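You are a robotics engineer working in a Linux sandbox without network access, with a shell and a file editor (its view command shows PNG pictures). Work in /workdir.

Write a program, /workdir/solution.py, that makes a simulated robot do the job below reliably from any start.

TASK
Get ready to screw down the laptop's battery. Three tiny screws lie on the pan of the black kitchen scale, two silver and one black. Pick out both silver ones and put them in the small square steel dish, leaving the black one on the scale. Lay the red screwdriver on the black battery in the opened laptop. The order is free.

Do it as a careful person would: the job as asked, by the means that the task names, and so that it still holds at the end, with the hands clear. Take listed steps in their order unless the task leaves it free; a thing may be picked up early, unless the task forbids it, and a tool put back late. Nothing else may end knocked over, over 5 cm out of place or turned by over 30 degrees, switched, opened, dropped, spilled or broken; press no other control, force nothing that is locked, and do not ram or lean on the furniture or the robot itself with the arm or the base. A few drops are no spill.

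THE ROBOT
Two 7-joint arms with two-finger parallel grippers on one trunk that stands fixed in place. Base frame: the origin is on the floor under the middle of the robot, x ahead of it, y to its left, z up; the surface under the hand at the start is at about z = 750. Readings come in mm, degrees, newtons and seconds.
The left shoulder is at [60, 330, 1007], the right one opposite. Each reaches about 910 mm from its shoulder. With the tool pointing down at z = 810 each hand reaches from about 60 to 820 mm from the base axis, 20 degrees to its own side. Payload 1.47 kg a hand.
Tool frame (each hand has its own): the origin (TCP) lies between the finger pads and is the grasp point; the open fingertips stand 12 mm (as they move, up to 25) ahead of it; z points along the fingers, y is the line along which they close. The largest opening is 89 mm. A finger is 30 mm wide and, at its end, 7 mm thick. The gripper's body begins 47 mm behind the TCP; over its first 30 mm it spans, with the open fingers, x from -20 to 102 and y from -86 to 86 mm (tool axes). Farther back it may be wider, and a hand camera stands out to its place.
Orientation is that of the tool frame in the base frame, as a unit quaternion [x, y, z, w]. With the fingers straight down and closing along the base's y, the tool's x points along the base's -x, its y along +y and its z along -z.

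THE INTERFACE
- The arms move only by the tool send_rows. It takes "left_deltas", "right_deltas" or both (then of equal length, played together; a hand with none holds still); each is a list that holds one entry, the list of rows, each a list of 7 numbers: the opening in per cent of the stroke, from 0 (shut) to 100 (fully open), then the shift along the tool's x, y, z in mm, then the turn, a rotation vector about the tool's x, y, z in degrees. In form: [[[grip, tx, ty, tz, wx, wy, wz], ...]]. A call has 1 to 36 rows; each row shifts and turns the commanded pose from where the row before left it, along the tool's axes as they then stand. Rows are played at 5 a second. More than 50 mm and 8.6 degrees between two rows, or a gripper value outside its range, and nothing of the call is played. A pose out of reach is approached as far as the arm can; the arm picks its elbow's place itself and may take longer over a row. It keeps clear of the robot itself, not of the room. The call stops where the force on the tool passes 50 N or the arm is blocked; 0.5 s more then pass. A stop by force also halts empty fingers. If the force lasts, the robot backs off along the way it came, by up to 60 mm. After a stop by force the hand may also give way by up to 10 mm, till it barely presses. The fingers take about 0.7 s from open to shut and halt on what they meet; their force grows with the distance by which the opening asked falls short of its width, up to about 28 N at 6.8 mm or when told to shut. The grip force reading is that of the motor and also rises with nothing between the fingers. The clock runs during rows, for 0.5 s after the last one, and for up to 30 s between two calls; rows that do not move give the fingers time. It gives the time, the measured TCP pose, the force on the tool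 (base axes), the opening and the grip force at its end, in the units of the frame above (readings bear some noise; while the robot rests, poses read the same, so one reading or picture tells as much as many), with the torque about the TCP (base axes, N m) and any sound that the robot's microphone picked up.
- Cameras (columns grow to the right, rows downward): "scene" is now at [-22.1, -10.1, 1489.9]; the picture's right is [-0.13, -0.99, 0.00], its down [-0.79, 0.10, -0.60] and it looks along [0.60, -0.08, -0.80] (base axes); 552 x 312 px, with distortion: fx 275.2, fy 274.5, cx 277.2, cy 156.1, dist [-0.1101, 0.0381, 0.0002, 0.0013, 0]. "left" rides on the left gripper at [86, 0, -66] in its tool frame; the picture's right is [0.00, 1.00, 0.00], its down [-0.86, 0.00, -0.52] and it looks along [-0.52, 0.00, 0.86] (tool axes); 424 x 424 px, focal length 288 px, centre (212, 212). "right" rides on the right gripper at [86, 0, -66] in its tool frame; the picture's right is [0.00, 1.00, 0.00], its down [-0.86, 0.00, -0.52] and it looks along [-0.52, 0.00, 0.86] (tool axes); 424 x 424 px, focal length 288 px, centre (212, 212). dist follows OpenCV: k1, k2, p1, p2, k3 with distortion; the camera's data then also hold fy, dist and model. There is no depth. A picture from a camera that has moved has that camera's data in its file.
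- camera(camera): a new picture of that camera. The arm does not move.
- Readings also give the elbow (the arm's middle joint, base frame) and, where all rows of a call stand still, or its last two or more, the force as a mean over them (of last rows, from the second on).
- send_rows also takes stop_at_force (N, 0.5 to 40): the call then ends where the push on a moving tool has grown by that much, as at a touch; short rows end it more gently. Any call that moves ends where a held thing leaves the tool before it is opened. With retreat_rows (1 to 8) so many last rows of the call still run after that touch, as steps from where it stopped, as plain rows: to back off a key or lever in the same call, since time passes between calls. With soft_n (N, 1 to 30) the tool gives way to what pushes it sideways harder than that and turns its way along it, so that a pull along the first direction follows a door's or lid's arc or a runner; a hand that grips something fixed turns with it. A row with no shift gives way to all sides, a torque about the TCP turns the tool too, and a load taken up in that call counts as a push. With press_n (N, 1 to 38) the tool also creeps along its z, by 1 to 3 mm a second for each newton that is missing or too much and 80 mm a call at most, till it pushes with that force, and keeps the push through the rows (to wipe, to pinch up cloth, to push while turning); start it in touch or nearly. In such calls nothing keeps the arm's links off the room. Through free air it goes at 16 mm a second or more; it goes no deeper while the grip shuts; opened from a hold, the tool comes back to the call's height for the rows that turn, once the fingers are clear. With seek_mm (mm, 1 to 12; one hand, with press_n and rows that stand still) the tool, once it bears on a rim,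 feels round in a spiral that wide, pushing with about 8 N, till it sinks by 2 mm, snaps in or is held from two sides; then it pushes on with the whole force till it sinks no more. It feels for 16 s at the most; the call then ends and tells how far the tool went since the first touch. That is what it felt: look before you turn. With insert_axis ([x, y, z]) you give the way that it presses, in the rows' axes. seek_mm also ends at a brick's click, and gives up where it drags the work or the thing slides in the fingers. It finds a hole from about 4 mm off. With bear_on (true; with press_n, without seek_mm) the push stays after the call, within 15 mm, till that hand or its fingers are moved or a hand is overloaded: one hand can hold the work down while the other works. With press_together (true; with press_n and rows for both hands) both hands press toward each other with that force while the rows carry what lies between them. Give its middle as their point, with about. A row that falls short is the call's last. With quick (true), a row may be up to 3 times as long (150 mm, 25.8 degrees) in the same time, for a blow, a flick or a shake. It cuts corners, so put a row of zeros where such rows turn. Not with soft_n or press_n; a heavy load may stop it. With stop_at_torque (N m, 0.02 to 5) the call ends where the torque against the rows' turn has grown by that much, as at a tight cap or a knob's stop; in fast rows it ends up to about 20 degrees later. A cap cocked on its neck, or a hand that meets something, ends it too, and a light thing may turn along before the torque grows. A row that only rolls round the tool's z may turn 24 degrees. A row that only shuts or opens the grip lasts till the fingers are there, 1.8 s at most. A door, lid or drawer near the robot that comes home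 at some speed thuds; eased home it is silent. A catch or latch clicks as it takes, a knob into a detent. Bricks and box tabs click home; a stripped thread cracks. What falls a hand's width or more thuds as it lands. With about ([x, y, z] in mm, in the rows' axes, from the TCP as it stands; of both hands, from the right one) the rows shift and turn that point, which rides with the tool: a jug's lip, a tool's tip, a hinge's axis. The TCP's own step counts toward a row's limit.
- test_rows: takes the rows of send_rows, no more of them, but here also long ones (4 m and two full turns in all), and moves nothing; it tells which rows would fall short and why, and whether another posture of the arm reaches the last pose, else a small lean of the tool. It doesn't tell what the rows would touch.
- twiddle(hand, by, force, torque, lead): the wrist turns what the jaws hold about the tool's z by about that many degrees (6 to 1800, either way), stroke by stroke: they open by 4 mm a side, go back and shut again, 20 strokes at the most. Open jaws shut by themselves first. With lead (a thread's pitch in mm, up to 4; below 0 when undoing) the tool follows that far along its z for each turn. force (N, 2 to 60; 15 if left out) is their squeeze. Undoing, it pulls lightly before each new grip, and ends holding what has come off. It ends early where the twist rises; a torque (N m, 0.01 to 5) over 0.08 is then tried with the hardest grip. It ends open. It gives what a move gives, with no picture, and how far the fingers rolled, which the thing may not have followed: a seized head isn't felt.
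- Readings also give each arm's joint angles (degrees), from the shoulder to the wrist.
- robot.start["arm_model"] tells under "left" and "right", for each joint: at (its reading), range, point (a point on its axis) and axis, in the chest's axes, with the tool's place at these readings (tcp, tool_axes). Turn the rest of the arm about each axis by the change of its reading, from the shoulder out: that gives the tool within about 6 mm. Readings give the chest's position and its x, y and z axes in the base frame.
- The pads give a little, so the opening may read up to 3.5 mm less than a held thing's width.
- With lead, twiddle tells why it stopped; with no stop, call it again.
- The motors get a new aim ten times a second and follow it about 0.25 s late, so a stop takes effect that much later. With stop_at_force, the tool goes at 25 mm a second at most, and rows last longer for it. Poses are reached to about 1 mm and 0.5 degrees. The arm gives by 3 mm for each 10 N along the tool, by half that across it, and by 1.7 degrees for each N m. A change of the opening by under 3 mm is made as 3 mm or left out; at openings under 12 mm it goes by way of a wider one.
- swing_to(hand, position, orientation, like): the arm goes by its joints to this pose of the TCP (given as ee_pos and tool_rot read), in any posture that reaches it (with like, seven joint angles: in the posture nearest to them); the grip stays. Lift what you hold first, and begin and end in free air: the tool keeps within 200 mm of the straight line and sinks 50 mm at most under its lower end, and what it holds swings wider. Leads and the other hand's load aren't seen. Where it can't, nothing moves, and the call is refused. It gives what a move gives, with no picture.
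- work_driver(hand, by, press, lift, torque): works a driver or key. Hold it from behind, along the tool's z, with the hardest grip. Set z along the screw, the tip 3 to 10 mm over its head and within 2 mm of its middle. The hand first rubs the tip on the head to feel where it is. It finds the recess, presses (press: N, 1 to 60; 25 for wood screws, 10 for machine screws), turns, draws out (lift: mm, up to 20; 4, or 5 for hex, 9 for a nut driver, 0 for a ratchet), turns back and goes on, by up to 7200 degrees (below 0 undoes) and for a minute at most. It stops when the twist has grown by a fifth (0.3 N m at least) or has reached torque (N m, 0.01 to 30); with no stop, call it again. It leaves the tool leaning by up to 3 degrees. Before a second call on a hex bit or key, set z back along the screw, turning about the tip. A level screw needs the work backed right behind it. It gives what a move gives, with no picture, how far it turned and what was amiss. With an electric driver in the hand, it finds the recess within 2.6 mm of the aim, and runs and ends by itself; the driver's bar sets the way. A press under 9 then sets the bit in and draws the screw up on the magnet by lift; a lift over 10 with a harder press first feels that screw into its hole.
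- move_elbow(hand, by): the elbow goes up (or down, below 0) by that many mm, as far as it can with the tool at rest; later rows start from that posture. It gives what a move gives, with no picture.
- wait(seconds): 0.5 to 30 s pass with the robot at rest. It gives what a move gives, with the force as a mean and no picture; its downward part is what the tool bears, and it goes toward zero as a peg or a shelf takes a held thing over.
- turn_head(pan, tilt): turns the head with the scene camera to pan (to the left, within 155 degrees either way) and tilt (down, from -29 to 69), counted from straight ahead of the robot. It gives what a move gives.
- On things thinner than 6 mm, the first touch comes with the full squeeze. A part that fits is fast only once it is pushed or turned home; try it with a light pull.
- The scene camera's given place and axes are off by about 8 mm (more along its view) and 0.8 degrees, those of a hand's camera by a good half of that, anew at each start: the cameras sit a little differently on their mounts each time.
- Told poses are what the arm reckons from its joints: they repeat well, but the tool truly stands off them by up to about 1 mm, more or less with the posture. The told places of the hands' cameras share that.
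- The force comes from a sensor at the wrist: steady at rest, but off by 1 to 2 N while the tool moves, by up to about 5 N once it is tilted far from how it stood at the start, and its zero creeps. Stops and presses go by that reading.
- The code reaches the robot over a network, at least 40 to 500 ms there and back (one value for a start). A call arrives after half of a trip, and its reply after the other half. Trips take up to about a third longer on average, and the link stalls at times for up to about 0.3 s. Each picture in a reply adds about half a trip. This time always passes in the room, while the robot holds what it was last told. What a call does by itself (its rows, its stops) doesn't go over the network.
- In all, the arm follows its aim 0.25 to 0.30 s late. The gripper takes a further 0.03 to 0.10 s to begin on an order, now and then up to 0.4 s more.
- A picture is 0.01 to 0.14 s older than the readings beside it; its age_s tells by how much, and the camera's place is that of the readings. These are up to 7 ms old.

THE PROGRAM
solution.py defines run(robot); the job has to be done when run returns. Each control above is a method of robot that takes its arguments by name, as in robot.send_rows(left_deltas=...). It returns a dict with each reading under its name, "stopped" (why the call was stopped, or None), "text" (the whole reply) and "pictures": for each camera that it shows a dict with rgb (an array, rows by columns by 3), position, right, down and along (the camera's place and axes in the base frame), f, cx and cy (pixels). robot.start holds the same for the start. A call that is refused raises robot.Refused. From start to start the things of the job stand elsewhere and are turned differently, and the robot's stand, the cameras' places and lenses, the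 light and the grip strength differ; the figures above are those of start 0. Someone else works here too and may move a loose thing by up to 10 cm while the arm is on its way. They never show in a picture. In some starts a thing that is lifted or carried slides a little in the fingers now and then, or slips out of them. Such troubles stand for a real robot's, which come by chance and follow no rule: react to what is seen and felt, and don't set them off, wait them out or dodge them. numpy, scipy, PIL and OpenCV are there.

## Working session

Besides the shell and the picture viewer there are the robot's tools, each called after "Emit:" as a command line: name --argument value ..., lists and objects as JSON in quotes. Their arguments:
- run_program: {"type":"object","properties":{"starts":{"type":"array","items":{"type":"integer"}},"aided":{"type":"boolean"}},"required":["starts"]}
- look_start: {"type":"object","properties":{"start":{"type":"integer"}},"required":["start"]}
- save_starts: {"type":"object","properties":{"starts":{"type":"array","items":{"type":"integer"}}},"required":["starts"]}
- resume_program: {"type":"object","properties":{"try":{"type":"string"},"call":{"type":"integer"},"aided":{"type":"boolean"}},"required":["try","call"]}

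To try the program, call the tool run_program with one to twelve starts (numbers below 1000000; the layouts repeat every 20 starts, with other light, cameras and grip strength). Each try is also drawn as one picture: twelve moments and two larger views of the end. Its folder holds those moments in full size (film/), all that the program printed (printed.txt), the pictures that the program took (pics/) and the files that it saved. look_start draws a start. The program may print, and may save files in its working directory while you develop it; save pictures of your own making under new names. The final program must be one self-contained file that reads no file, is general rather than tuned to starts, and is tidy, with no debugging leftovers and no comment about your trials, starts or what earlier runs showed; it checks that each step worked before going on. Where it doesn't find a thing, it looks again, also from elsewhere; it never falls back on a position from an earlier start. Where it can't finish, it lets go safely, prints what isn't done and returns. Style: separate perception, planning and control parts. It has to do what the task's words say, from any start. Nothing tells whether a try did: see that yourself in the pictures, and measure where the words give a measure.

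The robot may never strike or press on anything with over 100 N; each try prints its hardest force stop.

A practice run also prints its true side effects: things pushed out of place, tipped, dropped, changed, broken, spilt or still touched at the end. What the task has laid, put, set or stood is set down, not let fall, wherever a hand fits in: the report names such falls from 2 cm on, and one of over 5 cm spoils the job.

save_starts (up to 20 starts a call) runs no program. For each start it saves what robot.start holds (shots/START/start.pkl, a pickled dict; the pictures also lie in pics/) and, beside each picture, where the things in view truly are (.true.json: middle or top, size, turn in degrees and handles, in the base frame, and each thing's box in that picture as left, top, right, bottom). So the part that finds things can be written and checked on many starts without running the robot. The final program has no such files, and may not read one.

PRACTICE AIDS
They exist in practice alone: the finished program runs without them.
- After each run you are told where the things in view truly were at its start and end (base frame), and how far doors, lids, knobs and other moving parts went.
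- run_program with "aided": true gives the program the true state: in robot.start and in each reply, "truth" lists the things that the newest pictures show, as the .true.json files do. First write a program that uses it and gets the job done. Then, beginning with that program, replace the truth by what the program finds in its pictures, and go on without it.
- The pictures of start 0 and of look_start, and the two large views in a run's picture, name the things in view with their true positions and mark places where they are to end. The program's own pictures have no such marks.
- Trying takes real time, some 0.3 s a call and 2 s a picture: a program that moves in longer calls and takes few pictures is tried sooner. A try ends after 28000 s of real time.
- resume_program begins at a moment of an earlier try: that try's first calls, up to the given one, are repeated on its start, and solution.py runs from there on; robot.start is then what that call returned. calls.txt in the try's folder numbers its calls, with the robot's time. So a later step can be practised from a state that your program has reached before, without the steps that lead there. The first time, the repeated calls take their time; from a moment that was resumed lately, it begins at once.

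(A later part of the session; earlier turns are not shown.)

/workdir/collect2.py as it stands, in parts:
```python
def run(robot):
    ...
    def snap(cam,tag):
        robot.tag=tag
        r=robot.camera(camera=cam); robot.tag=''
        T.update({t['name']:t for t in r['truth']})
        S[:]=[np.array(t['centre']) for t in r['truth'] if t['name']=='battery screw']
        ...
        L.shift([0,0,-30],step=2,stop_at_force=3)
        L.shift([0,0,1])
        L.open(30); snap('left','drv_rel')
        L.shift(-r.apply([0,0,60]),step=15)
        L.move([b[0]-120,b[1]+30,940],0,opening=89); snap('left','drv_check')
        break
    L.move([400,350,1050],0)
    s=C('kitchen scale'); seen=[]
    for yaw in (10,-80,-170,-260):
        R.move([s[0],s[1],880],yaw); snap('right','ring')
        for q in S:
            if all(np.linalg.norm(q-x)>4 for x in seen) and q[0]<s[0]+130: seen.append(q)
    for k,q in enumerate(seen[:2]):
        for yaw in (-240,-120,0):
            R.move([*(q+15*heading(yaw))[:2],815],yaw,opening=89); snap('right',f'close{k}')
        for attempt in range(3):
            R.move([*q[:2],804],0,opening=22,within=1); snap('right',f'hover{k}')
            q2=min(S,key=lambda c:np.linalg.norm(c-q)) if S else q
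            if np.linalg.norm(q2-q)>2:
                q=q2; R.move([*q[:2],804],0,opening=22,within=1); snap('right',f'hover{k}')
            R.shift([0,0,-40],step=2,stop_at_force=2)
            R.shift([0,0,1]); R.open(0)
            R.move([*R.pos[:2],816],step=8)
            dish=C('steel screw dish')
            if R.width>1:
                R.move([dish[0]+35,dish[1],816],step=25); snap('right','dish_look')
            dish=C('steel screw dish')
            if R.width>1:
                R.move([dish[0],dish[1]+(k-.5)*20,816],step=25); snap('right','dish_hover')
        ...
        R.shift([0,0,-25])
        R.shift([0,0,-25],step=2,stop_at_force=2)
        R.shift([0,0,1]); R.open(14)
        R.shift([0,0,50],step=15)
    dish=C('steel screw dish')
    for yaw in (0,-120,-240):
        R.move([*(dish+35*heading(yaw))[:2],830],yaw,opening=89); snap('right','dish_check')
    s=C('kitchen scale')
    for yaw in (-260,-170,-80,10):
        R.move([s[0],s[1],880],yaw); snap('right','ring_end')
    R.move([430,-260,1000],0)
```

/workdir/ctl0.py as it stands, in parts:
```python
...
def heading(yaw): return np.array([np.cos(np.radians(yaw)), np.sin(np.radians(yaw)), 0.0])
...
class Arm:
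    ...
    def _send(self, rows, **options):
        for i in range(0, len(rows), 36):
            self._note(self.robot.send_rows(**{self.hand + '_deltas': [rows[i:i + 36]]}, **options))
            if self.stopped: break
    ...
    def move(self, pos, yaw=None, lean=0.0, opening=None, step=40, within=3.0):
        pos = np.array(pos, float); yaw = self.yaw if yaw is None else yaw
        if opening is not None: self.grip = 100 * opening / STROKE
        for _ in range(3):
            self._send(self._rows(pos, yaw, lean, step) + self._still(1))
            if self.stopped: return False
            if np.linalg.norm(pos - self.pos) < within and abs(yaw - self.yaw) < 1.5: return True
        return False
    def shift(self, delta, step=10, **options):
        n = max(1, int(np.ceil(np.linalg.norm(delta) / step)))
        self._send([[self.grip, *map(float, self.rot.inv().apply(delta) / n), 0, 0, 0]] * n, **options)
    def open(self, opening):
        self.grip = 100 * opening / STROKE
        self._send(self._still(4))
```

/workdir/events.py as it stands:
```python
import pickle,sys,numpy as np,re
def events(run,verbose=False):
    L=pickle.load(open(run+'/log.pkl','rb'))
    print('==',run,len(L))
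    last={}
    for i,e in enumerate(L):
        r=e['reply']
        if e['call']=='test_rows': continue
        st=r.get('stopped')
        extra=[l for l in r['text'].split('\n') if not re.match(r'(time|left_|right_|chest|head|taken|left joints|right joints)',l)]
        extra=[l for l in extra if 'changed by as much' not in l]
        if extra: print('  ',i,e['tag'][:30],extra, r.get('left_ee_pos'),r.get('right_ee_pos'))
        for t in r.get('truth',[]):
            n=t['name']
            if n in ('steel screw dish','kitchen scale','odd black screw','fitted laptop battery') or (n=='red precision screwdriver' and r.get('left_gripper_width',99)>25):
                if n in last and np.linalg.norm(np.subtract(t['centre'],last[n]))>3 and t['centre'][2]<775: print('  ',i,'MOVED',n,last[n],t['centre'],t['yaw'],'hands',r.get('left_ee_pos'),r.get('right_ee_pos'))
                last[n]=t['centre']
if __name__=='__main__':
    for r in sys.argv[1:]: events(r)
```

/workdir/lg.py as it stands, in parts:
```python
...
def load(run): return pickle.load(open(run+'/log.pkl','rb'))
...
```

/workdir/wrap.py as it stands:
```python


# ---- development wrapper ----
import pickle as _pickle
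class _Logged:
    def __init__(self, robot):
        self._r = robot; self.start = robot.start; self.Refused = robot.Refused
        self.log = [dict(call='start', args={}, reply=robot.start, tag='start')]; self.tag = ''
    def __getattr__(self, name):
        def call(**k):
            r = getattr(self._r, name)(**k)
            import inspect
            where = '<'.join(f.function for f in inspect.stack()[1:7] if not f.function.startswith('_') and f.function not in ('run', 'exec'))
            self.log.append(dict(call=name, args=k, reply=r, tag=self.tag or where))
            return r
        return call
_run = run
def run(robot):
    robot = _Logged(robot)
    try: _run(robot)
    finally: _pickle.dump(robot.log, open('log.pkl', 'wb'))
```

```bash
cd /workdir; python3 events.py runs/005_start{0,2,4,9} | cut -c1-330; cat > calls.py <<'E'
import pickle,sys,numpy as np
from scipy.spatial.transform import Rotation as Rot
L=pickle.load(open(sys.argv[1]+'/log.pkl','rb')); h=sys.argv[2]
for i in range(int(sys.argv[3]),min(len(L),int(sys.argv[4]))):
    e=L[i]; r=e['reply']
    if e['call']=='camera': print(i,'cam',e['tag'][:40],[(t['centre'],t['tilt']) for t in r.get('truth',[]) if t['name']=='battery screw']); continue
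    if h+'_deltas' not in e['args'] or e['call']=='test_rows': continue
    y=(Rot.from_quat(r[h+'_tool_rot'])*Rot.from_quat([0,1,0,0]).inv()).as_euler('ZXY',degrees=True)
    print(i,e['tag'][:24],len(e['args'][h+'_deltas'][0]),r['time'],r[h+'_ee_pos'],y.round(0),r[h+'_gripper_width'],r[h+'_wrist_force'],(r['stopped'] or '')[:70])
E
python3 calls.py runs/005_start0 right 92 125
```

```text
== runs/005_start0 189
   67 move<<module> ['right hand out of reach, approached as far as the arm can: row 10 (row 10: joint 1, 7 at its end (1 is at the shoulder); short by 1.0 mm and 4.0 degrees)'] [399.7, 350.8, 1048.4] [467.0, -71.4, 816.4]
   68 move<<module> ['right hand out of reach, approached as far as the arm can: row 1 (row 1: joint 1, 7 at its end (1 is at the shoulder); short by 1.0 mm and 7.0 degrees)'] [399.7, 350.9, 1048.4] [466.5, -71.7, 816.6]
   69 move<<module> ['right hand out of reach, approached as far as the arm can: row 1 (row 1: joint 1, 7 at its end (1 is at the shoulder); short by 1.0 mm and 7.0 degrees)'] [399.7, 350.8, 1048.4] [467.2, -73.0, 817.8]
   70 move<<module> ['right hand out of reach, approached as far as the arm can: row 1 (row 1: joint 1, 7 at its end (1 is at the shoulder); short by 1.0 mm and 7.0 degrees)'] [399.7, 350.8, 1048.4] [466.7, -74.3, 817.4]
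   72 move<<module> ['right hand out of reach, approached as far as the arm can: row 1 (row 1: joint 1, 7 at its end (1 is at the shoulder); short by 1.0 mm and 7.0 degrees)'] [399.7, 350.8, 1048.4] [466.6, -75.5, 818.4]
   73 move<<module> ['right hand out of reach, approached as far as the arm can: row 1 (row 1: joint 1, 7 at its end (1 is at the shoulder); short by 1.0 mm and 7.0 degrees)'] [399.8, 350.9, 1048.3] [466.7, -76.5, 819.1]
   74 move<<module> ['right hand out of reach, approached as far as the arm can: row 1 (row 1: joint 1, 7 at its end (1 is at the shoulder); short by 1.0 mm and 7.0 degrees)'] [399.8, 350.8, 1048.3] [466.5, -77.7, 819.8]
   76 move<<module> ['right hand out of reach, approached as far as the arm can: row 1 (row 1: joint 1, 7 at its end (1 is at the shoulder); short by 4.0 mm and 7.0 degrees)'] [399.7, 350.8, 1048.4] [467.5, -79.1, 819.8]
   77 move<<module> ['right hand out of reach, approached as far as the arm can: row 1 (row 1: joint 1, 7 at its end (1 is at the shoulder); short by 4.0 mm and 7.0 degrees)'] [399.7, 350.8, 1048.4] [467.4, -80.3, 820.8]
   78 move<<module> ['right hand out of reach, approached as far as the arm can: row 1 (row 1: joint 1, 7 at its end (1 is at the shoulder); short by 4.0 mm and 7.0 degrees)'] [399.7, 350.8, 1048.4] [468.5, -81.3, 820.9]
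   80 move<<module> ['right hand out of reach, approached as far as the arm can: row 1 (row 1: joint 1, 7 at its end (1 is at the shoulder); short by 3.0 mm and 6.0 degrees)'] [399.7, 350.8, 1048.4] [468.3, -82.3, 820.8]
   81 move<<module> ['right hand out of reach, approached as far as the arm can: row 1 (row 1: joint 1, 7 at its end (1 is at the shoulder); short by 3.0 mm and 6.0 degrees)'] [399.7, 350.8, 1048.4] [468.3, -83.4, 820.8]
   82 move<<module> ['right hand out of reach, approached as far as the arm can: row 1 (row 1: joint 1, 7 at its end (1 is at the shoulder); short by 3.0 mm and 6.0 degrees)'] [399.7, 350.7, 1048.4] [468.7, -85.7, 822.4]
   84 shift<<module> ['right hand out of reach, approached as far as the arm can: row 11 (row 11: joint 1, 7 at its end (1 is at the shoulder); short by 4.0 mm and 1.0 degrees)'] [399.7, 350.8, 1048.4] [468.4, -86.4, 802.7]
   87 move<<module> ['right hand out of reach, approached as far as the arm can: row 1 (row 1: joint 1, 7 at its end (1 is at the shoulder); short by 3.0 mm and 2.0 degrees)'] [399.7, 350.9, 1048.3] [468.0, -87.7, 806.2]
   89 move<<module> ['right hand out of reach, approached as far as the arm can: row 1 (row 1: joint 1, 7 at its end (1 is at the shoulder); short by 5.0 mm and 3.0 degrees)'] [399.8, 350.8, 1048.4] [468.4, -90.0, 812.5]
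   91 move<<module> ['right hand out of reach, approached as far as the arm can: row 1 (row 1: joint 1, 7 at its end (1 is at the shoulder); short by 1.0 mm and 7.0 degrees)'] [399.7, 350.8, 1048.4] [468.3, -91.1, 812.1]
   92 move<<module> ['right hand out of reach, approached as far as the arm can: row 1 (row 1: joint 1, 7 at its end (1 is at the shoulder); short by 1.0 mm and 7.0 degrees)'] [399.7, 350.8, 1048.4] [468.4, -92.2, 813.6]
   93 move<<module> ['right hand out of reach, approached as far as the arm can: row 1 (row 1: joint 1, 7 at its end (1 is at the shoulder); short by 1.0 mm and 7.0 degrees)'] [399.7, 350.8, 1048.4] [468.0, -93.1, 814.4]
   94 move<<module> ['right hand out of reach, approached as far as the arm can: row 1 (row 1: joint 1, 7 at its end (1 is at the shoulder); short by 1.0 mm and 7.0 degrees)'] [399.7, 350.8, 1048.4] [468.0, -94.3, 814.5]
   95 move<<module> ['right hand out of reach, approached as far as the arm can: row 1 (row 1: joint 1, 7 at its end (1 is at the shoulder); short by 1.0 mm and 7.0 degrees)'] [399.7, 350.8, 1048.4] [467.8, -95.1, 815.5]
   96 move<<module> ['right hand out of reach, approached as far as the arm can: row 1 (row 1: joint 1, 7 at its end (1 is at the shoulder); short by 1.0 mm and 7.0 degrees)'] [399.7, 350.8, 1048.4] [467.8, -95.9, 815.6]
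   98 move<<module> ['right hand out of reach, approached as far as the arm can: row 1 (row 1: joint 1, 7 at its end (1 is at the shoulder); short by 2.0 mm and 7.0 degrees)'] [399.8, 350.9, 1048.3] [467.6, -96.8, 816.9]
   99 move<<module> ['right hand out of reach, approached as far as the arm can: row 1 (row 1: joint 1, 7 at its end (1 is at the shoulder); short by 2.0 mm and 7.0 degrees)'] [399.7, 350.8, 1048.4] [467.5, -98.4, 816.8]
   100 move<<module> ['right hand out of reach, approached as far as the arm can: row 1 (row 1: joint 1, 7 at its end (1 is at the shoulder); short by 2.0 mm and 7.0 degrees)'] [399.7, 350.8, 1048.4] [467.4, -99.3, 817.9]
   102 move<<module> ['right hand out of reach, approached as far as the arm can: row 1 (row 1: joint 1, 7 at its end (1 is at the shoulder); short by 6.0 mm and 6.0 degrees)'] [399.7, 350.8, 1048.4] [467.1, -100.2, 819.1]
   103 move<<module> ['right hand out of reach, approached as far as the arm can: row 1 (row 1: joint 1, 7 at its end (1 is at the shoulder); short by 6.0 mm and 6.0 degrees)'] [399.7, 350.8, 1048.4] [467.4, -101.2, 820.4]
   104 move<<module> ['right hand out of reach, approached as far as the arm can: row 1 (row 1: joint 1, 7 at its end (1 is at the shoulder); short by 6.0 mm and 6.0 degrees)'] [399.7, 350.8, 1048.4] [467.5, -101.3, 821.4]
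   106 move<<module> ['right hand out of reach, approached as far as the arm can: row 1 (row 1: joint 1, 7 at its end (1 is at the shoulder); short by 6.0 mm and 6.0 degrees)'] [399.7, 350.8, 1048.4] [466.9, -102.5, 822.0]
   107 move<<module> ['right hand out of reach, approached as far as the arm can: row 1 (row 1: joint 1, 7 at its end (1 is at the shoulder); short by 6.0 mm and 6.0 degrees)'] [399.7, 350.8, 1048.4] [466.7, -103.6, 822.0]
   108 move<<module> ['right hand out of reach, approached as far as the arm can: row 1 (row 1: joint 1, 7 at its end (1 is at the shoulder); short by 6.0 mm and 6.0 degrees)'] [399.7, 350.8, 1048.4] [467.1, -104.1, 822.0]
   110 shift<<module> ['right hand out of reach, approached as far as the arm can: row 14 (row 14: joint 1, 7 at its end (1 is at the shoulder); short by 4.0 mm and 1.0 degrees)'] [399.7, 350.8, 1048.4] [466.8, -106.3, 796.4]
   113 move<<module> ['right hand out of reach, approached as far as the arm can: row 1 (row 1: joint 1, 7 at its end (1 is at the shoulder); short by 4.0 mm and 2.0 degrees)'] [399.7, 350.8, 1048.4] [466.8, -107.1, 799.6]
   114 move<<module> ['right hand out of reach, approached as far as the arm can: row 1 (row 1: joint 1, 7 at its end (1 is at the shoulder); short by 4.0 mm and 2.0 degrees)'] [399.7, 350.8, 1048.4] [466.9, -108.2, 800.8]
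   115 move<<module> ['right hand out of reach, approached as far as the arm can: row 1 (row 1: joint 1, 7 at its end (1 is at the shoulder); short by 7.0 mm and 3.0 degrees)'] [399.8, 350.8, 1048.4] [466.4, -108.0, 802.8]
   117 move<<module> ['right hand out of reach, approached as far as the arm can: row 1 (row 1: joint 1, 7 at its end (1 is at the shoulder); short by 1.0 mm and 7.0 degrees)'] [399.7, 350.8, 1048.4] [466.2, -109.8, 803.4]
   118 move<<module> ['right hand out of reach, approached as far as the arm can: row 1 (row 1: joint 1, 7 at its end (1 is at the shoulder); short by 1.0 mm and 7.0 degrees)'] [399.7, 350.8, 1048.4] [466.1, -110.7, 803.4]
   119 move<<module> ['right hand out of reach, approached as far as the arm can: row 1 (row 1: joint 1, 7 at its end (1 is at the shoulder); short by 1.0 mm and 7.0 degrees)'] [399.7, 350.8, 1048.4] [466.2, -111.3, 804.5]
   120 move<<module> ['right hand out of reach, approached as far as the arm can: row 1 (row 1: joint 1, 7 at its end (1 is at the shoulder); short by 1.0 mm and 6.0 degrees)'] [399.7, 350.8, 1048.4] [465.9, -113.1, 804.5]
   121 move<<module> ['right hand out of reach, approached as far as the arm can: row 1 (row 1: joint 1, 7 at its end (1 is at the shoulder); short by 1.0 mm and 7.0 degrees)'] [399.8, 350.8, 1048.3] [465.7, -113.3, 805.2]
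   124 move<<module> ['right hand out of reach, approached as far as the arm can: row 1 (row 1: joint 1, 7 at its end (1 is at the shoulder); short by 2.0 mm and 7.0 degrees)'] [399.7, 350.8, 1048.4] [465.8, -115.0, 805.7]
   125 move<<module> ['right hand out of reach, approached as far as the arm can: row 1 (row 1: joint 1, 7 at its end (1 is at the shoulder); short by 2.0 mm and 7.0 degrees)'] [399.8, 350.8, 1048.4] [465.5, -115.5, 806.7]
   126 move<<module> ['right hand out of reach, approached as far as the arm can: row 1 (row 1: joint 1, 7 at its end (1 is at the shoulder); short by 2.0 mm and 7.0 degrees)'] [399.7, 350.8, 1048.4] [465.2, -117.0, 806.6]
   128 move<<module> ['right hand out of reach, approached as far as the arm can: row 1 (row 1: joint 1, 7 at its end (1 is at the shoulder); short by 10.0 mm and 6.0 degrees)'] [399.7, 350.8, 1048.3] [464.9, -117.8, 808.6]
   129 move<<module> ['right hand out of reach, approached as far as the arm can: row 1 (row 1: joint 1, 7 at its end (1 is at the shoulder); short by 9.0 mm and 6.0 degrees)'] [399.8, 350.9, 1048.4] [464.6, -118.8, 809.8]
   130 move<<module> ['right hand out of reach, approached as far as the arm can: row 1 (row 1: joint 1, 7 at its end (1 is at the shoulder); short by 9.0 mm and 6.0 degrees)'] [399.7, 350.8, 1048.4] [464.6, -118.9, 811.8]
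   132 move<<module> ['right hand out of reach, approached as far as the arm can: row 1 (row 1: joint 1, 7 at its end (1 is at the shoulder); short by 10.0 mm and 6.0 degrees)'] [399.7, 350.8, 1048.4] [464.7, -120.1, 811.7]
   133 move<<module> ['right hand out of reach, approached as far as the arm can: row 1 (row 1: joint 1, 7 at its end (1 is at the shoulder); short by 10.0 mm and 6.0 degrees)'] [399.7, 350.8, 1048.4] [464.7, -120.1, 811.7]
   134 move<<module> ['right hand out of reach, approached as far as the arm can: row 1 (row 1: joint 1, 7 at its end (1 is at the shoulder); short by 10.0 mm and 6.0 degrees)'] [399.7, 350.8, 1048.4] [464.8, -120.1, 811.7]
   139 move<<module> ['right hand out of reach, approached as far as the arm can: row 1 (row 1: joint 1, 7 at its end (1 is at the shoulder); short by 6.0 mm and 4.0 degrees)'] [399.7, 350.8, 1048.4] [464.5, -120.7, 796.6]
   140 move<<module> ['right hand out of reach, approached as far as the arm can: row 1 (row 1: joint 1, 7 at its end (1 is at the shoulder); short by 5.0 mm and 3.0 degrees)'] [399.7, 350.8, 1048.4] [464.2, -121.7, 799.1]
   141 move<<module> ['right hand out of reach, approached as far as the arm can: row 1 (row 1: joint 1, 7 at its end (1 is at the shoulder); short by 5.0 mm and 3.0 degrees)'] [399.7, 350.8, 1048.4] [464.6, -122.7, 800.3]
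   143 move<<module> ['right hand out of reach, approached as far as the arm can: row 1 (row 1: joint 1, 7 at its end (1 is at the shoulder); short by 2.0 mm and 6.0 degrees)'] [399.7, 350.8, 1048.4] [464.0, -123.9, 800.0]
   145 move<<module> ['right hand out of reach, approached as far as the arm can: row 1 (row 1: joint 1, 7 at its end (1 is at the shoulder); short by 2.0 mm and 6.0 degrees)'] [399.7, 350.8, 1048.4] [463.9, -125.3, 800.9]
   147 move<<module> ['right hand out of reach, approached as far as the arm can: row 1 (row 1: joint 1, 7 at its end (1 is at the shoulder); short by 2.0 mm and 6.0 degrees)'] [399.7, 350.8, 1048.4] [463.7, -126.4, 802.1]
   149 move<<module> ['right hand out of reach, approached as far as the arm can: row 1 (row 1: joint 1, 7 at its end (1 is at the shoulder); short by 2.0 mm and 6.0 degrees)'] [399.7, 350.8, 1048.4] [463.8, -128.3, 803.1]
   150 move<<module> ['right hand out of reach, approached as far as the arm can: row 1 (row 1: joint 1, 7 at its end (1 is at the shoulder); short by 2.0 mm and 6.0 degrees)'] [399.7, 350.9, 1048.4] [462.7, -129.0, 802.7]
   151 move<<module> ['right hand out of reach, approached as far as the arm can: row 1 (row 1: joint 1, 7 at its end (1 is at the shoulder); short by 2.0 mm and 6.0 degrees)'] [399.7, 350.8, 1048.4] [462.8, -130.8, 804.0]
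   153 move<<module> ['right hand out of reach, approached as far as the arm can: row 1 (row 1: joint 1, 7 at its end (1 is at the shoulder); short by 15.0 mm and 7.0 degrees)'] [399.8, 350.8, 1048.3] [462.4, -130.8, 804.9]
   154 move<<module> ['right hand out of reach, approached as far as the arm can: row 1 (row 1: joint 1, 7 at its end (1 is at the shoulder); short by 14.0 mm and 7.0 degrees)'] [399.7, 350.9, 1048.4] [462.5, -132.3, 806.2]
   155 move<<module> ['right hand out of reach, approached as far as the arm can: row 1 (row 1: joint 1, 7 at its end (1 is at the shoulder); short by 14.0 mm and 7.0 degrees)'] [399.7, 350.8, 1048.4] [462.7, -132.3, 807.2]
   162 move<<module> ['right hand out of reach, approached as far as the arm can: row 3 (row 3: joint 1, 7 at its end (1 is at the shoulder); short by 26.0 mm and 4.0 degrees)'] [399.9, 350.3, 1048.5] [465.2, -216.9, 827.9]
   162 MOVED kitchen scale [427.0, -46.0, 776.0] [428.0, -50.0, 759.0] -89.0 hands [399.9, 350.3, 1048.5] [465.2, -216.9, 827.9]
   162 MOVED odd black screw [399.0, -34.0, 784.0] [407.0, -42.0, 770.0] -111.0 hands [399.9, 350.3, 1048.5] [465.2, -216.9, 827.9]
   163 move<<module> ['right hand out of reach, approached as far as the arm can: row 2 (row 2: joint 1, 7 at its end (1 is at the shoulder); short by 32.0 mm and 5.0 degrees)'] [399.8, 350.4, 1048.5] [465.7, -252.7, 828.2]
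   164 move<<module> ['right hand out of reach, approached as far as the arm can: row 1 (row 1: joint 1, 7 at its end (1 is at the shoulder); short by 9.0 mm and 2.0 degrees)'] [399.8, 350.4, 1048.5] [466.5, -276.5, 829.0]
   166 move<<module> ['right hand out of reach, approached as far as the arm can: row 1 (row 1: joint 1, 7 at its end (1 is at the shoulder); short by 2.0 mm and 5.0 degrees)'] [399.8, 350.5, 1048.5] [464.8, -280.4, 829.1]
   167 move<<module> ['right hand out of reach, approached as far as the arm can: row 1 (row 1: joint 1, 7 at its end (1 is at the shoulder); short by 3.0 mm and 7.0 degrees)'] [399.8, 350.6, 1048.4] [464.3, -282.7, 829.1]
   168 move<<module> ['right hand out of reach, approached as far as the arm can: row 1 (row 1: joint 1, 7 at its end (1 is at the shoulder); short by 1.0 mm and 4.0 degrees)'] [399.9, 350.5, 1048.5] [462.8, -286.7, 829.3]
< truncated lines 72-195 >
...e shoulder); short by 4.0 mm and 7.0 degrees)'] [399.7, 349.3, 1048.9] [527.0, -273.6, 829.4]
   93 move<<module> ['right hand out of reach, approached as far as the arm can: row 1 (row 1: joint 7 at its end (1 is at the shoulder); short by 4.0 mm and 7.0 degrees)'] [399.7, 349.3, 1048.9] [527.2, -273.1, 829.8]
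   94 move<<module> ['right hand out of reach, approached as far as the arm can: row 1 (row 1: joint 7 at its end (1 is at the shoulder); short by 4.0 mm and 7.0 degrees)'] [399.7, 349.3, 1048.9] [527.2, -273.2, 829.8]
   96 move<<module> ['right hand out of reach, approached as far as the arm can: row 1 (row 1: joint 7 at its end (1 is at the shoulder); short by 2.0 mm and 7.0 degrees)'] [399.7, 349.3, 1048.9] [527.2, -273.1, 829.8]
   97 move<<module> ['right hand out of reach, approached as far as the arm can: row 1 (row 1: joint 7 at its end (1 is at the shoulder); short by 2.0 mm and 7.0 degrees)'] [399.7, 349.3, 1048.9] [527.2, -273.1, 829.8]
   98 move<<module> ['right hand out of reach, approached as far as the arm can: row 1 (row 1: joint 7 at its end (1 is at the shoulder); short by 2.0 mm and 7.0 degrees)'] [399.7, 349.3, 1048.9] [527.2, -273.1, 829.8]
   100 move<<module> ['right hand out of reach, approached as far as the arm can: row 1 (row 1: joint 7 at its end (1 is at the shoulder); short by 11.0 mm and 7.0 degrees)'] [399.7, 349.3, 1048.9] [527.2, -273.1, 829.8]
   101 move<<module> ['right hand out of reach, approached as far as the arm can: row 1 (row 1: joint 7 at its end (1 is at the shoulder); short by 11.0 mm and 7.0 degrees)'] [399.7, 349.3, 1048.9] [527.2, -273.1, 829.8]
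   102 move<<module> ['right hand out of reach, approached as far as the arm can: row 1 (row 1: joint 7 at its end (1 is at the shoulder); short by 11.0 mm and 7.0 degrees)'] [399.7, 349.3, 1048.9] [527.2, -273.1, 829.8]
   104 move<<module> ['right hand out of reach, approached as far as the arm can: row 1 (row 1: joint 7 at its end (1 is at the shoulder); short by 18.0 mm and 7.0 degrees)'] [399.7, 349.3, 1048.9] [527.2, -273.1, 829.8]
   105 move<<module> ['right hand out of reach, approached as far as the arm can: row 1 (row 1: joint 7 at its end (1 is at the shoulder); short by 18.0 mm and 7.0 degrees)'] [399.7, 349.3, 1048.9] [527.2, -273.1, 829.8]
   106 move<<module> ['right hand out of reach, approached as far as the arm can: row 1 (row 1: joint 7 at its end (1 is at the shoulder); short by 18.0 mm and 7.0 degrees)'] [399.7, 349.3, 1048.9] [527.2, -273.1, 829.8]
   108 move<<module> ['right hand out of reach, approached as far as the arm can: row 1 (row 1: joint 7 at its end (1 is at the shoulder); short by 37.0 mm and 5.0 degrees)'] [399.7, 349.3, 1048.9] [527.2, -273.1, 829.8]
   109 move<<module> ['right hand out of reach, approached as far as the arm can: row 1 (row 1: joint 7 at its end (1 is at the shoulder); short by 37.0 mm and 5.0 degrees)'] [399.7, 349.3, 1048.9] [527.2, -273.1, 829.8]
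   110 move<<module> ['right hand out of reach, approached as far as the arm can: row 1 (row 1: joint 7 at its end (1 is at the shoulder); short by 37.0 mm and 5.0 degrees)'] [399.7, 349.3, 1048.9] [527.2, -273.1, 829.8]
== runs/005_start9 159
   65 move<<module> ['right hand out of reach, approached as far as the arm can: row 15 (row 15: joint 7 at its end (1 is at the shoulder); short by 0.0 mm and 6.0 degrees)'] [399.5, 349.8, 1049.4] [511.3, 114.6, 817.3]
   66 move<<module> ['right hand out of reach, approached as far as the arm can: row 1 (row 1: joint 7 at its end (1 is at the shoulder); short by 0.0 mm and 7.0 degrees)'] [399.5, 349.3, 1049.5] [511.3, 114.6, 817.6]
   67 move<<module> ['right hand out of reach, approached as far as the arm can: row 1 (row 1: joint 7 at its end (1 is at the shoulder); short by 0.0 mm and 7.0 degrees)'] [399.5, 349.3, 1049.5] [511.3, 114.6, 817.5]
   69 move<<module> ['right hand out of reach, approached as far as the arm can: row 1 (row 1: joint 7 at its end (1 is at the shoulder); short by 1.0 mm and 7.0 degrees)'] [399.5, 349.3, 1049.5] [511.3, 114.6, 817.5]
   70 move<<module> ['right hand out of reach, approached as far as the arm can: row 1 (row 1: joint 7 at its end (1 is at the shoulder); short by 1.0 mm and 7.0 degrees)'] [399.5, 349.3, 1049.5] [511.3, 114.6, 817.5]
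   71 move<<module> ['right hand out of reach, approached as far as the arm can: row 1 (row 1: joint 7 at its end (1 is at the shoulder); short by 1.0 mm and 7.0 degrees)'] [399.5, 349.2, 1049.5] [511.3, 114.6, 817.5]
   73 move<<module> ['right hand out of reach, approached as far as the arm can: row 1 (row 1: joint 7 at its end (1 is at the shoulder); short by 10.0 mm and 5.0 degrees)'] [399.3, 349.4, 1049.4] [510.5, 115.6, 817.4]
   74 move<<module> ['right hand out of reach, approached as far as the arm can: row 1 (row 1: joint 7 at its end (1 is at the shoulder); short by 9.0 mm and 5.0 degrees)'] [399.3, 349.4, 1049.5] [510.5, 115.3, 817.3]
   75 move<<module> ['right hand out of reach, approached as far as the arm can: row 1 (row 1: joint 7 at its end (1 is at the shoulder); short by 9.0 mm and 5.0 degrees)'] [399.3, 349.4, 1049.5] [510.5, 115.3, 817.3]
   77 move<<module> ['right hand out of reach, approached as far as the arm can: row 1 (row 1: joint 7 at its end (1 is at the shoulder); short by 7.0 mm and 5.0 degrees)'] [399.3, 349.4, 1049.5] [510.5, 115.3, 817.3]
   78 move<<module> ['right hand out of reach, approached as far as the arm can: row 1 (row 1: joint 7 at its end (1 is at the shoulder); short by 7.0 mm and 5.0 degrees)'] [399.3, 349.4, 1049.5] [510.5, 115.3, 817.3]
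   79 move<<module> ['right hand out of reach, approached as far as the arm can: row 1 (row 1: joint 7 at its end (1 is at the shoulder); short by 7.0 mm and 5.0 degrees)'] [399.3, 349.4, 1049.5] [510.5, 115.3, 817.3]
   81 MOVED steel screw dish [562.0, -337.0, 765.0] [567.0, -412.0, 765.0] 123.0 hands [399.4, 349.2, 1049.4] [563.7, -348.6, 803.9]
   89 move<<module> ['right hand out of reach, approached as far as the arm can: row 7 (row 7: joint 7 at its end (1 is at the shoulder); short by 1.0 mm and 8.0 degrees)'] [399.3, 349.4, 1049.5] [562.5, -345.8, 821.9]
   90 move<<module> ['right hand out of reach, approached as far as the arm can: row 1 (row 1: joint 7 at its end (1 is at the shoulder); short by 1.0 mm and 7.0 degrees)'] [399.3, 349.4, 1049.5] [562.5, -345.8, 821.9]
   91 move<<module> ['right hand out of reach, approached as far as the arm can: row 1 (row 1: joint 7 at its end (1 is at the shoulder); short by 1.0 mm and 7.0 degrees)'] [399.3, 349.4, 1049.5] [562.5, -345.8, 821.9]
   93 move<<module> ['right hand out of reach, approached as far as the arm can: row 1 (row 1: joint 7 at its end (1 is at the shoulder); short by 3.0 mm and 7.0 degrees)'] [399.3, 349.4, 1049.5] [562.5, -345.8, 821.9]
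   94 move<<module> ['right hand out of reach, approached as far as the arm can: row 1 (row 1: joint 7 at its end (1 is at the shoulder); short by 3.0 mm and 7.0 degrees)'] [399.3, 349.4, 1049.5] [562.5, -345.8, 821.9]
   95 move<<module> ['right hand out of reach, approached as far as the arm can: row 1 (row 1: joint 7 at its end (1 is at the shoulder); short by 3.0 mm and 7.0 degrees)'] [399.3, 349.4, 1049.5] [562.5, -345.8, 821.9]
   101 MOVED steel screw dish [567.0, -413.0, 765.0] [571.0, -477.0, 765.0] 122.0 hands [399.3, 349.3, 1049.4] [567.7, -413.7, 804.4]
   108 move<<module> ['right hand out of reach, approached as far as the arm can: row 8 (row 8: joint 7 at its end (1 is at the shoulder); short by 1.0 mm and 7.0 degrees)'] [399.4, 349.4, 1049.5] [567.1, -412.8, 823.3]
   109 move<<module> ['right hand out of reach, approached as far as the arm can: row 1 (row 1: joint 7 at its end (1 is at the shoulder); short by 1.0 mm and 7.0 degrees)'] [399.3, 349.4, 1049.5] [567.1, -412.9, 823.3]
   110 move<<module> ['right hand out of reach, approached as far as the arm can: row 1 (row 1: joint 7 at its end (1 is at the shoulder); short by 1.0 mm and 7.0 degrees)'] [399.3, 349.4, 1049.5] [567.1, -412.9, 823.3]
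   112 move<<module> ['right hand out of reach, approached as far as the arm can: row 1 (row 1: joint 7 at its end (1 is at the shoulder); short by 3.0 mm and 7.0 degrees)'] [399.4, 349.4, 1049.4] [566.4, -413.1, 823.2]
   113 move<<module> ['right hand out of reach, approached as far as the arm can: row 1 (row 1: joint 7 at its end (1 is at the shoulder); short by 3.0 mm and 7.0 degrees)'] [399.3, 349.4, 1049.5] [566.5, -412.9, 823.2]
   114 move<<module> ['right hand out of reach, approached as far as the arm can: row 1 (row 1: joint 7 at its end (1 is at the shoulder); short by 3.0 mm and 7.0 degrees)'] [399.3, 349.4, 1049.5] [566.4, -413.0, 823.2]
   135 move<<module> ['right hand out of reach, approached as far as the arm can: row 8 (row 8: joint 7 at its end (1 is at the shoulder); short by 2.0 mm and 4.0 degrees)'] [399.3, 349.3, 1049.5] [581.6, -490.2, 830.5]
   136 move<<module> ['right hand out of reach, approached as far as the arm can: row 1 (row 1: joint 7 at its end (1 is at the shoulder); short by 4.0 mm and 7.0 degrees)'] [399.3, 349.4, 1049.5] [581.8, -490.1, 830.6]
   137 move<<module> ['right hand out of reach, approached as far as the arm can: row 1 (row 1: joint 7 at its end (1 is at the shoulder); short by 4.0 mm and 7.0 degrees)'] [399.4, 349.4, 1049.5] [581.8, -490.1, 830.6]
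   139 move<<module> ['right hand out of reach, approached as far as the arm can: row 1 (row 1: joint 7 at its end (1 is at the shoulder); short by 2.0 mm and 7.0 degrees)'] [399.4, 349.4, 1049.5] [581.8, -490.1, 830.6]
   140 move<<module> ['right hand out of reach, approached as far as the arm can: row 1 (row 1: joint 7 at its end (1 is at the shoulder); short by 2.0 mm and 7.0 degrees)'] [399.4, 349.3, 1049.5] [581.8, -490.1, 830.6]
   141 move<<module> ['right hand out of reach, approached as far as the arm can: row 1 (row 1: joint 7 at its end (1 is at the shoulder); short by 2.0 mm and 7.0 degrees)'] [399.3, 349.3, 1049.5] [581.8, -490.1, 830.6]
   143 move<<module> ['right hand out of reach, approached as far as the arm can: row 1 (row 1: joint 7 at its end (1 is at the shoulder); short by 19.0 mm and 7.0 degrees)'] [399.3, 349.4, 1049.5] [581.8, -490.1, 830.6]
   144 move<<module> ['right hand out of reach, approached as far as the arm can: row 1 (row 1: joint 7 at its end (1 is at the shoulder); short by 19.0 mm and 7.0 degrees)'] [399.4, 349.3, 1049.5] [581.8, -490.1, 830.6]
   145 move<<module> ['right hand out of reach, approached as far as the arm can: row 1 (row 1: joint 7 at its end (1 is at the shoulder); short by 19.0 mm and 7.0 degrees)'] [399.3, 349.4, 1049.5] [581.8, -490.1, 830.6]
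   147 move<<module> ['right hand out of reach, approached as far as the arm can: row 1 (row 1: joint 7 at its end (1 is at the shoulder); short by 34.0 mm and 7.0 degrees)'] [399.4, 349.3, 1049.5] [581.8, -490.1, 830.6]
   148 move<<module> ['right hand out of reach, approached as far as the arm can: row 1 (row 1: joint 7 at its end (1 is at the shoulder); short by 34.0 mm and 7.0 degrees)'] [399.4, 349.3, 1049.5] [581.8, -490.1, 830.6]
   149 move<<module> ['right hand out of reach, approached as far as the arm can: row 1 (row 1: joint 7 at its end (1 is at the shoulder); short by 34.0 mm and 7.0 degrees)'] [399.3, 349.3, 1049.5] [581.8, -490.1, 830.6]
   151 move<<module> ['right hand out of reach, approached as far as the arm can: row 1 (row 1: joint 7 at its end (1 is at the shoulder); short by 36.0 mm and 2.0 degrees)'] [399.4, 349.4, 1049.5] [581.9, -487.3, 830.4]
   152 move<<module> ['right hand out of reach, approached as far as the arm can: row 1 (row 1: joint 7 at its end (1 is at the shoulder); short by 37.0 mm and 2.0 degrees)'] [399.4, 349.4, 1049.5] [581.3, -486.1, 830.4]
   153 move<<module> ['right hand out of reach, approached as far as the arm can: row 1 (row 1: joint 7 at its end (1 is at the shoulder); short by 37.0 mm and 2.0 degrees)'] [399.3, 349.4, 1049.5] [581.5, -485.2, 830.1]
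92 move<<module> 3 133.5 [468.4, -92.2, 813.6] [40.  4. -1.] 88.8 [0.2, 0.4, 0.1] 
93 move<<module> 36 134.4 [468.0, -93.1, 814.4] [39.  4. -1.] 88.8 [0.0, 0.7, -0.2] 
94 move<<module> 3 135.4 [468.0, -94.3, 814.5] [39.  4. -1.] 88.8 [0.0, 0.3, 0.1] 
95 move<<module> 36 136.3 [467.8, -95.1, 815.5] [38.  4. -1.] 88.8 [0.2, 0.4, 0.1] 
96 move<<module> 3 137.4 [467.8, -95.9, 815.6] [37.  5. -1.] 88.8 [0.3, 0.5, -0.2] 
97 cam lost [([434.0, -327.0, 757.0], 0), ([475.0, -83.0, 771.0], 0)]
98 move<<module> 22 138.6 [467.6, -96.8, 816.9] [37.  5. -1.] 88.8 [0.8, 0.9, -0.2] 
99 move<<module> 22 139.5 [467.5, -98.4, 816.8] [35.  5. -1.] 88.8 [0.4, 0.4, -0.1] 
100 move<<module> 22 140.4 [467.4, -99.3, 817.9] [35.  5. -1.] 88.8 [0.2, 0.7, -0.1] 
101 cam lost [([434.0, -327.0, 757.0], 0), ([475.0, -83.0, 771.0], 0)]
102 move<<module> 6 141.5 [467.1, -100.2, 819.1] [35.  6. -1.] 88.8 [0.3, 0.7, -0.2] 
103 move<<module> 6 142.4 [467.4, -101.2, 820.4] [34.  6. -1.] 88.8 [0.5, 0.3, 0.1] 
104 move<<module> 6 143.3 [467.5, -101.3, 821.4] [33.  6. -1.] 88.8 [-0.2, 0.2, -0.2] 
105 cam lost [([434.0, -327.0, 757.0], 0), ([475.0, -83.0, 771.0], 0)]
106 move<<module> 6 145.0 [466.9, -102.5, 822.0] [32.  6. -1.] 21.5 [0.2, 0.5, -0.2] 
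107 move<<module> 6 145.9 [466.7, -103.6, 822.0] [32.  6. -1.] 21.5 [0.5, 0.7, -0.2] 
108 move<<module> 6 146.8 [467.1, -104.1, 822.0] [32.  7. -1.] 21.5 [0.1, 0.4, -0.2] 
109 cam hover1 [([434.0, -327.0, 757.0], 0), ([475.0, -83.0, 771.0], 0)]
110 shift<<module> 20 150.6 [466.8, -106.3, 796.4] [32.  7. -1.] 21.5 [0.4, 0.3, 0.1] 
111 shift<<module> 1 151.5 [466.9, -106.1, 797.7] [32.  7. -1.] 21.5 [0.2, 0.7, 0.2] 
112 open<<module> 4 153.2 [466.9, -106.1, 797.7] [32.  7. -1.] 0.0 [0.4, 0.5, 0.0] 
113 move<<module> 4 154.1 [466.8, -107.1, 799.6] [32.  7. -1.] 0.0 [0.3, 0.7, -0.2] 
114 move<<module> 4 155.0 [466.9, -108.2, 800.8] [32.  7. -1.] 0.0 [0.5, 0.4, 0.1] 
115 move<<module> 3 155.9 [466.4, -108.0, 802.8] [32.  7. -1.] 0.0 [0.5, 0.5, -0.3] 
116 open<<module> 4 158.0 [466.5, -108.8, 802.3] [32.  7. -1.] 88.8 [0.4, 0.3, 0.4] 
117 move<<module> 36 158.9 [466.2, -109.8, 803.4] [31.  7. -1.] 88.8 [0.6, 0.5, 0.3] 
118 move<<module> 2 159.8 [466.1, -110.7, 803.4] [30.  7. -1.] 88.8 [0.5, 0.7, -0.2] 
119 move<<module> 36 160.9 [466.2, -111.3, 804.5] [30.  8. -1.] 88.8 [0.0, 0.0, -0.2] 
120 move<<module> 2 161.9 [465.9, -113.1, 804.5] [29.  8. -1.] 88.8 [0.0, 0.6, -0.3] 
121 move<<module> 36 162.8 [465.7, -113.3, 805.2] [28.  8. -1.] 88.8 [0.8, 0.7, -0.2] 
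122 move<<module> 1 163.7 [465.6, -113.3, 805.2] [28.  8. -1.] 88.8 [0.5, 0.7, -0.1] 
123 cam lost [([434.0, -327.0, 757.0], 0), ([475.0, -83.0, 771.0], 0)]
124 move<<module> 21 164.8 [465.8, -115.0, 805.7] [27.  8. -1.] 88.8 [0.3, 0.7, -0.1] 
```

```bash
cd /workdir; rm -rf runs/005_start*/film; sed -i 's/range(0, len(rows), 36)/range(0, len(rows), 22)/; s/rows\[i:i + 36\]/rows[i:i + 22]/' ctl0.py
python3 - <<'E'
s=open('/workdir/ctl0.py').read()
s=s.replace("< 1.5: return True\n        return False","< 1.5: return True\n        if np.linalg.norm(pos - self.pos) > 5 or abs(yaw - self.yaw) > 3: raise RuntimeError('short')\n        return False")
open('/workdir/ctl0.py','w').write(s)
s=open('/workdir/collect2.py').read()
s=s.replace("""        for yaw in (-240,-120,0):
            R.move([*(q+15*heading(yaw))[:2],815],yaw,opening=89); snap('right',f'close{k}')""","""        for yaw in (-210,-105,0):
            R.move([*(q+15*heading(yaw))[:2],820],yaw,opening=89); snap('right',f'close{k}')""")
s=s.replace("            R.shift([0,0,-40],step=2,stop_at_force=2)","            R.shift([0,0,-16],step=2,stop_at_force=2)")
s=s.replace("for yaw in (10,-80,-170,-260)","for yaw in (0,-85,-170,-255)").replace("for yaw in (-260,-170,-80,10)","for yaw in (-255,-170,-85,0)")
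open('/workdir/collect2.py','w').write(s)
s=open('/workdir/events.py').read()
s=s.replace("        if extra: print('  ',i,e['tag'][:30],extra, r.get('left_ee_pos'),r.get('right_ee_pos'))","        if extra:\n            n_extra+=1\n            if n_extra<6: print('  ',i,e['tag'][:30],extra, r.get('left_ee_pos'),r.get('right_ee_pos'))").replace("    last={}","    last={}; n_extra=0")
open('/workdir/events.py','w').write(s)
E
cat ctl0.py collect2.py wrap.py > solution.py; python3 calls.py runs/005_start5 left 15 32
```

```text
15 move<<module> 17 22.9 [574.7, 29.0, 939.6] [-0.  0.  0.] 88.9 [-0.2, 0.6, 0.2] 
16 cam battery [([472.0, -56.0, 771.0], 0), ([515.0, -51.0, 771.0], 0)]
17 move<<module> 13 26.4 [625.4, 124.0, 860.5] [86. -0.  0.] 88.9 [-0.2, 0.4, -0.1] 
18 cam drv_high []
19 move<<module> 3 27.9 [623.1, 107.1, 811.7] [86.  0. -0.] 30.7 [0.1, 0.0, -0.2] 
20 move<<module> 2 28.9 [624.3, 104.9, 812.4] [86. -0. -0.] 30.7 [0.1, 0.1, -0.2] 
21 move<<module> 2 30.0 [623.4, 106.8, 811.9] [86. -0. -0.] 30.7 [0.3, 0.2, -0.1] 
22 cam drv_hover []
23 shift<<module> 12 33.3 [623.1, 106.7, 778.1] [86. -0. -0.] 30.7 [-0.1, 0.0, -0.1] 
24 open<<module> 4 35.0 [623.3, 106.7, 778.2] [86. -0. -0.] 21.3 [-0.1, -0.1, 0.0] 
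25 shift<<module> 4 36.5 [623.4, 106.6, 813.2] [86. -0. -0.] 21.3 [0.0, 0.5, -0.7] 
26 cam drv_held []
27 move<<module> 8 39.0 [693.7, 1.1, 810.9] [86.  0.  0.] 21.3 [0.0, 0.5, -0.7] 
28 cam drv_over [([650.0, -35.0, 763.0], 0)]
29 shift<<module> 15 42.2 [693.9, 0.1, 794.0] [86.  0.  0.] 21.3 [0.2, -0.1, 0.1] stopped in row 12 (left hand): the force on the tool changed by as muc
30 shift<<module> 1 43.1 [693.4, 0.7, 794.7] [86.  0.  0.] 21.3 [0.1, 0.5, -0.6] 
31 open<<module> 4 44.8 [693.7, 1.2, 794.6] [86.  0.  0.] 29.9 [0.0, 0.5, -0.1] 
```

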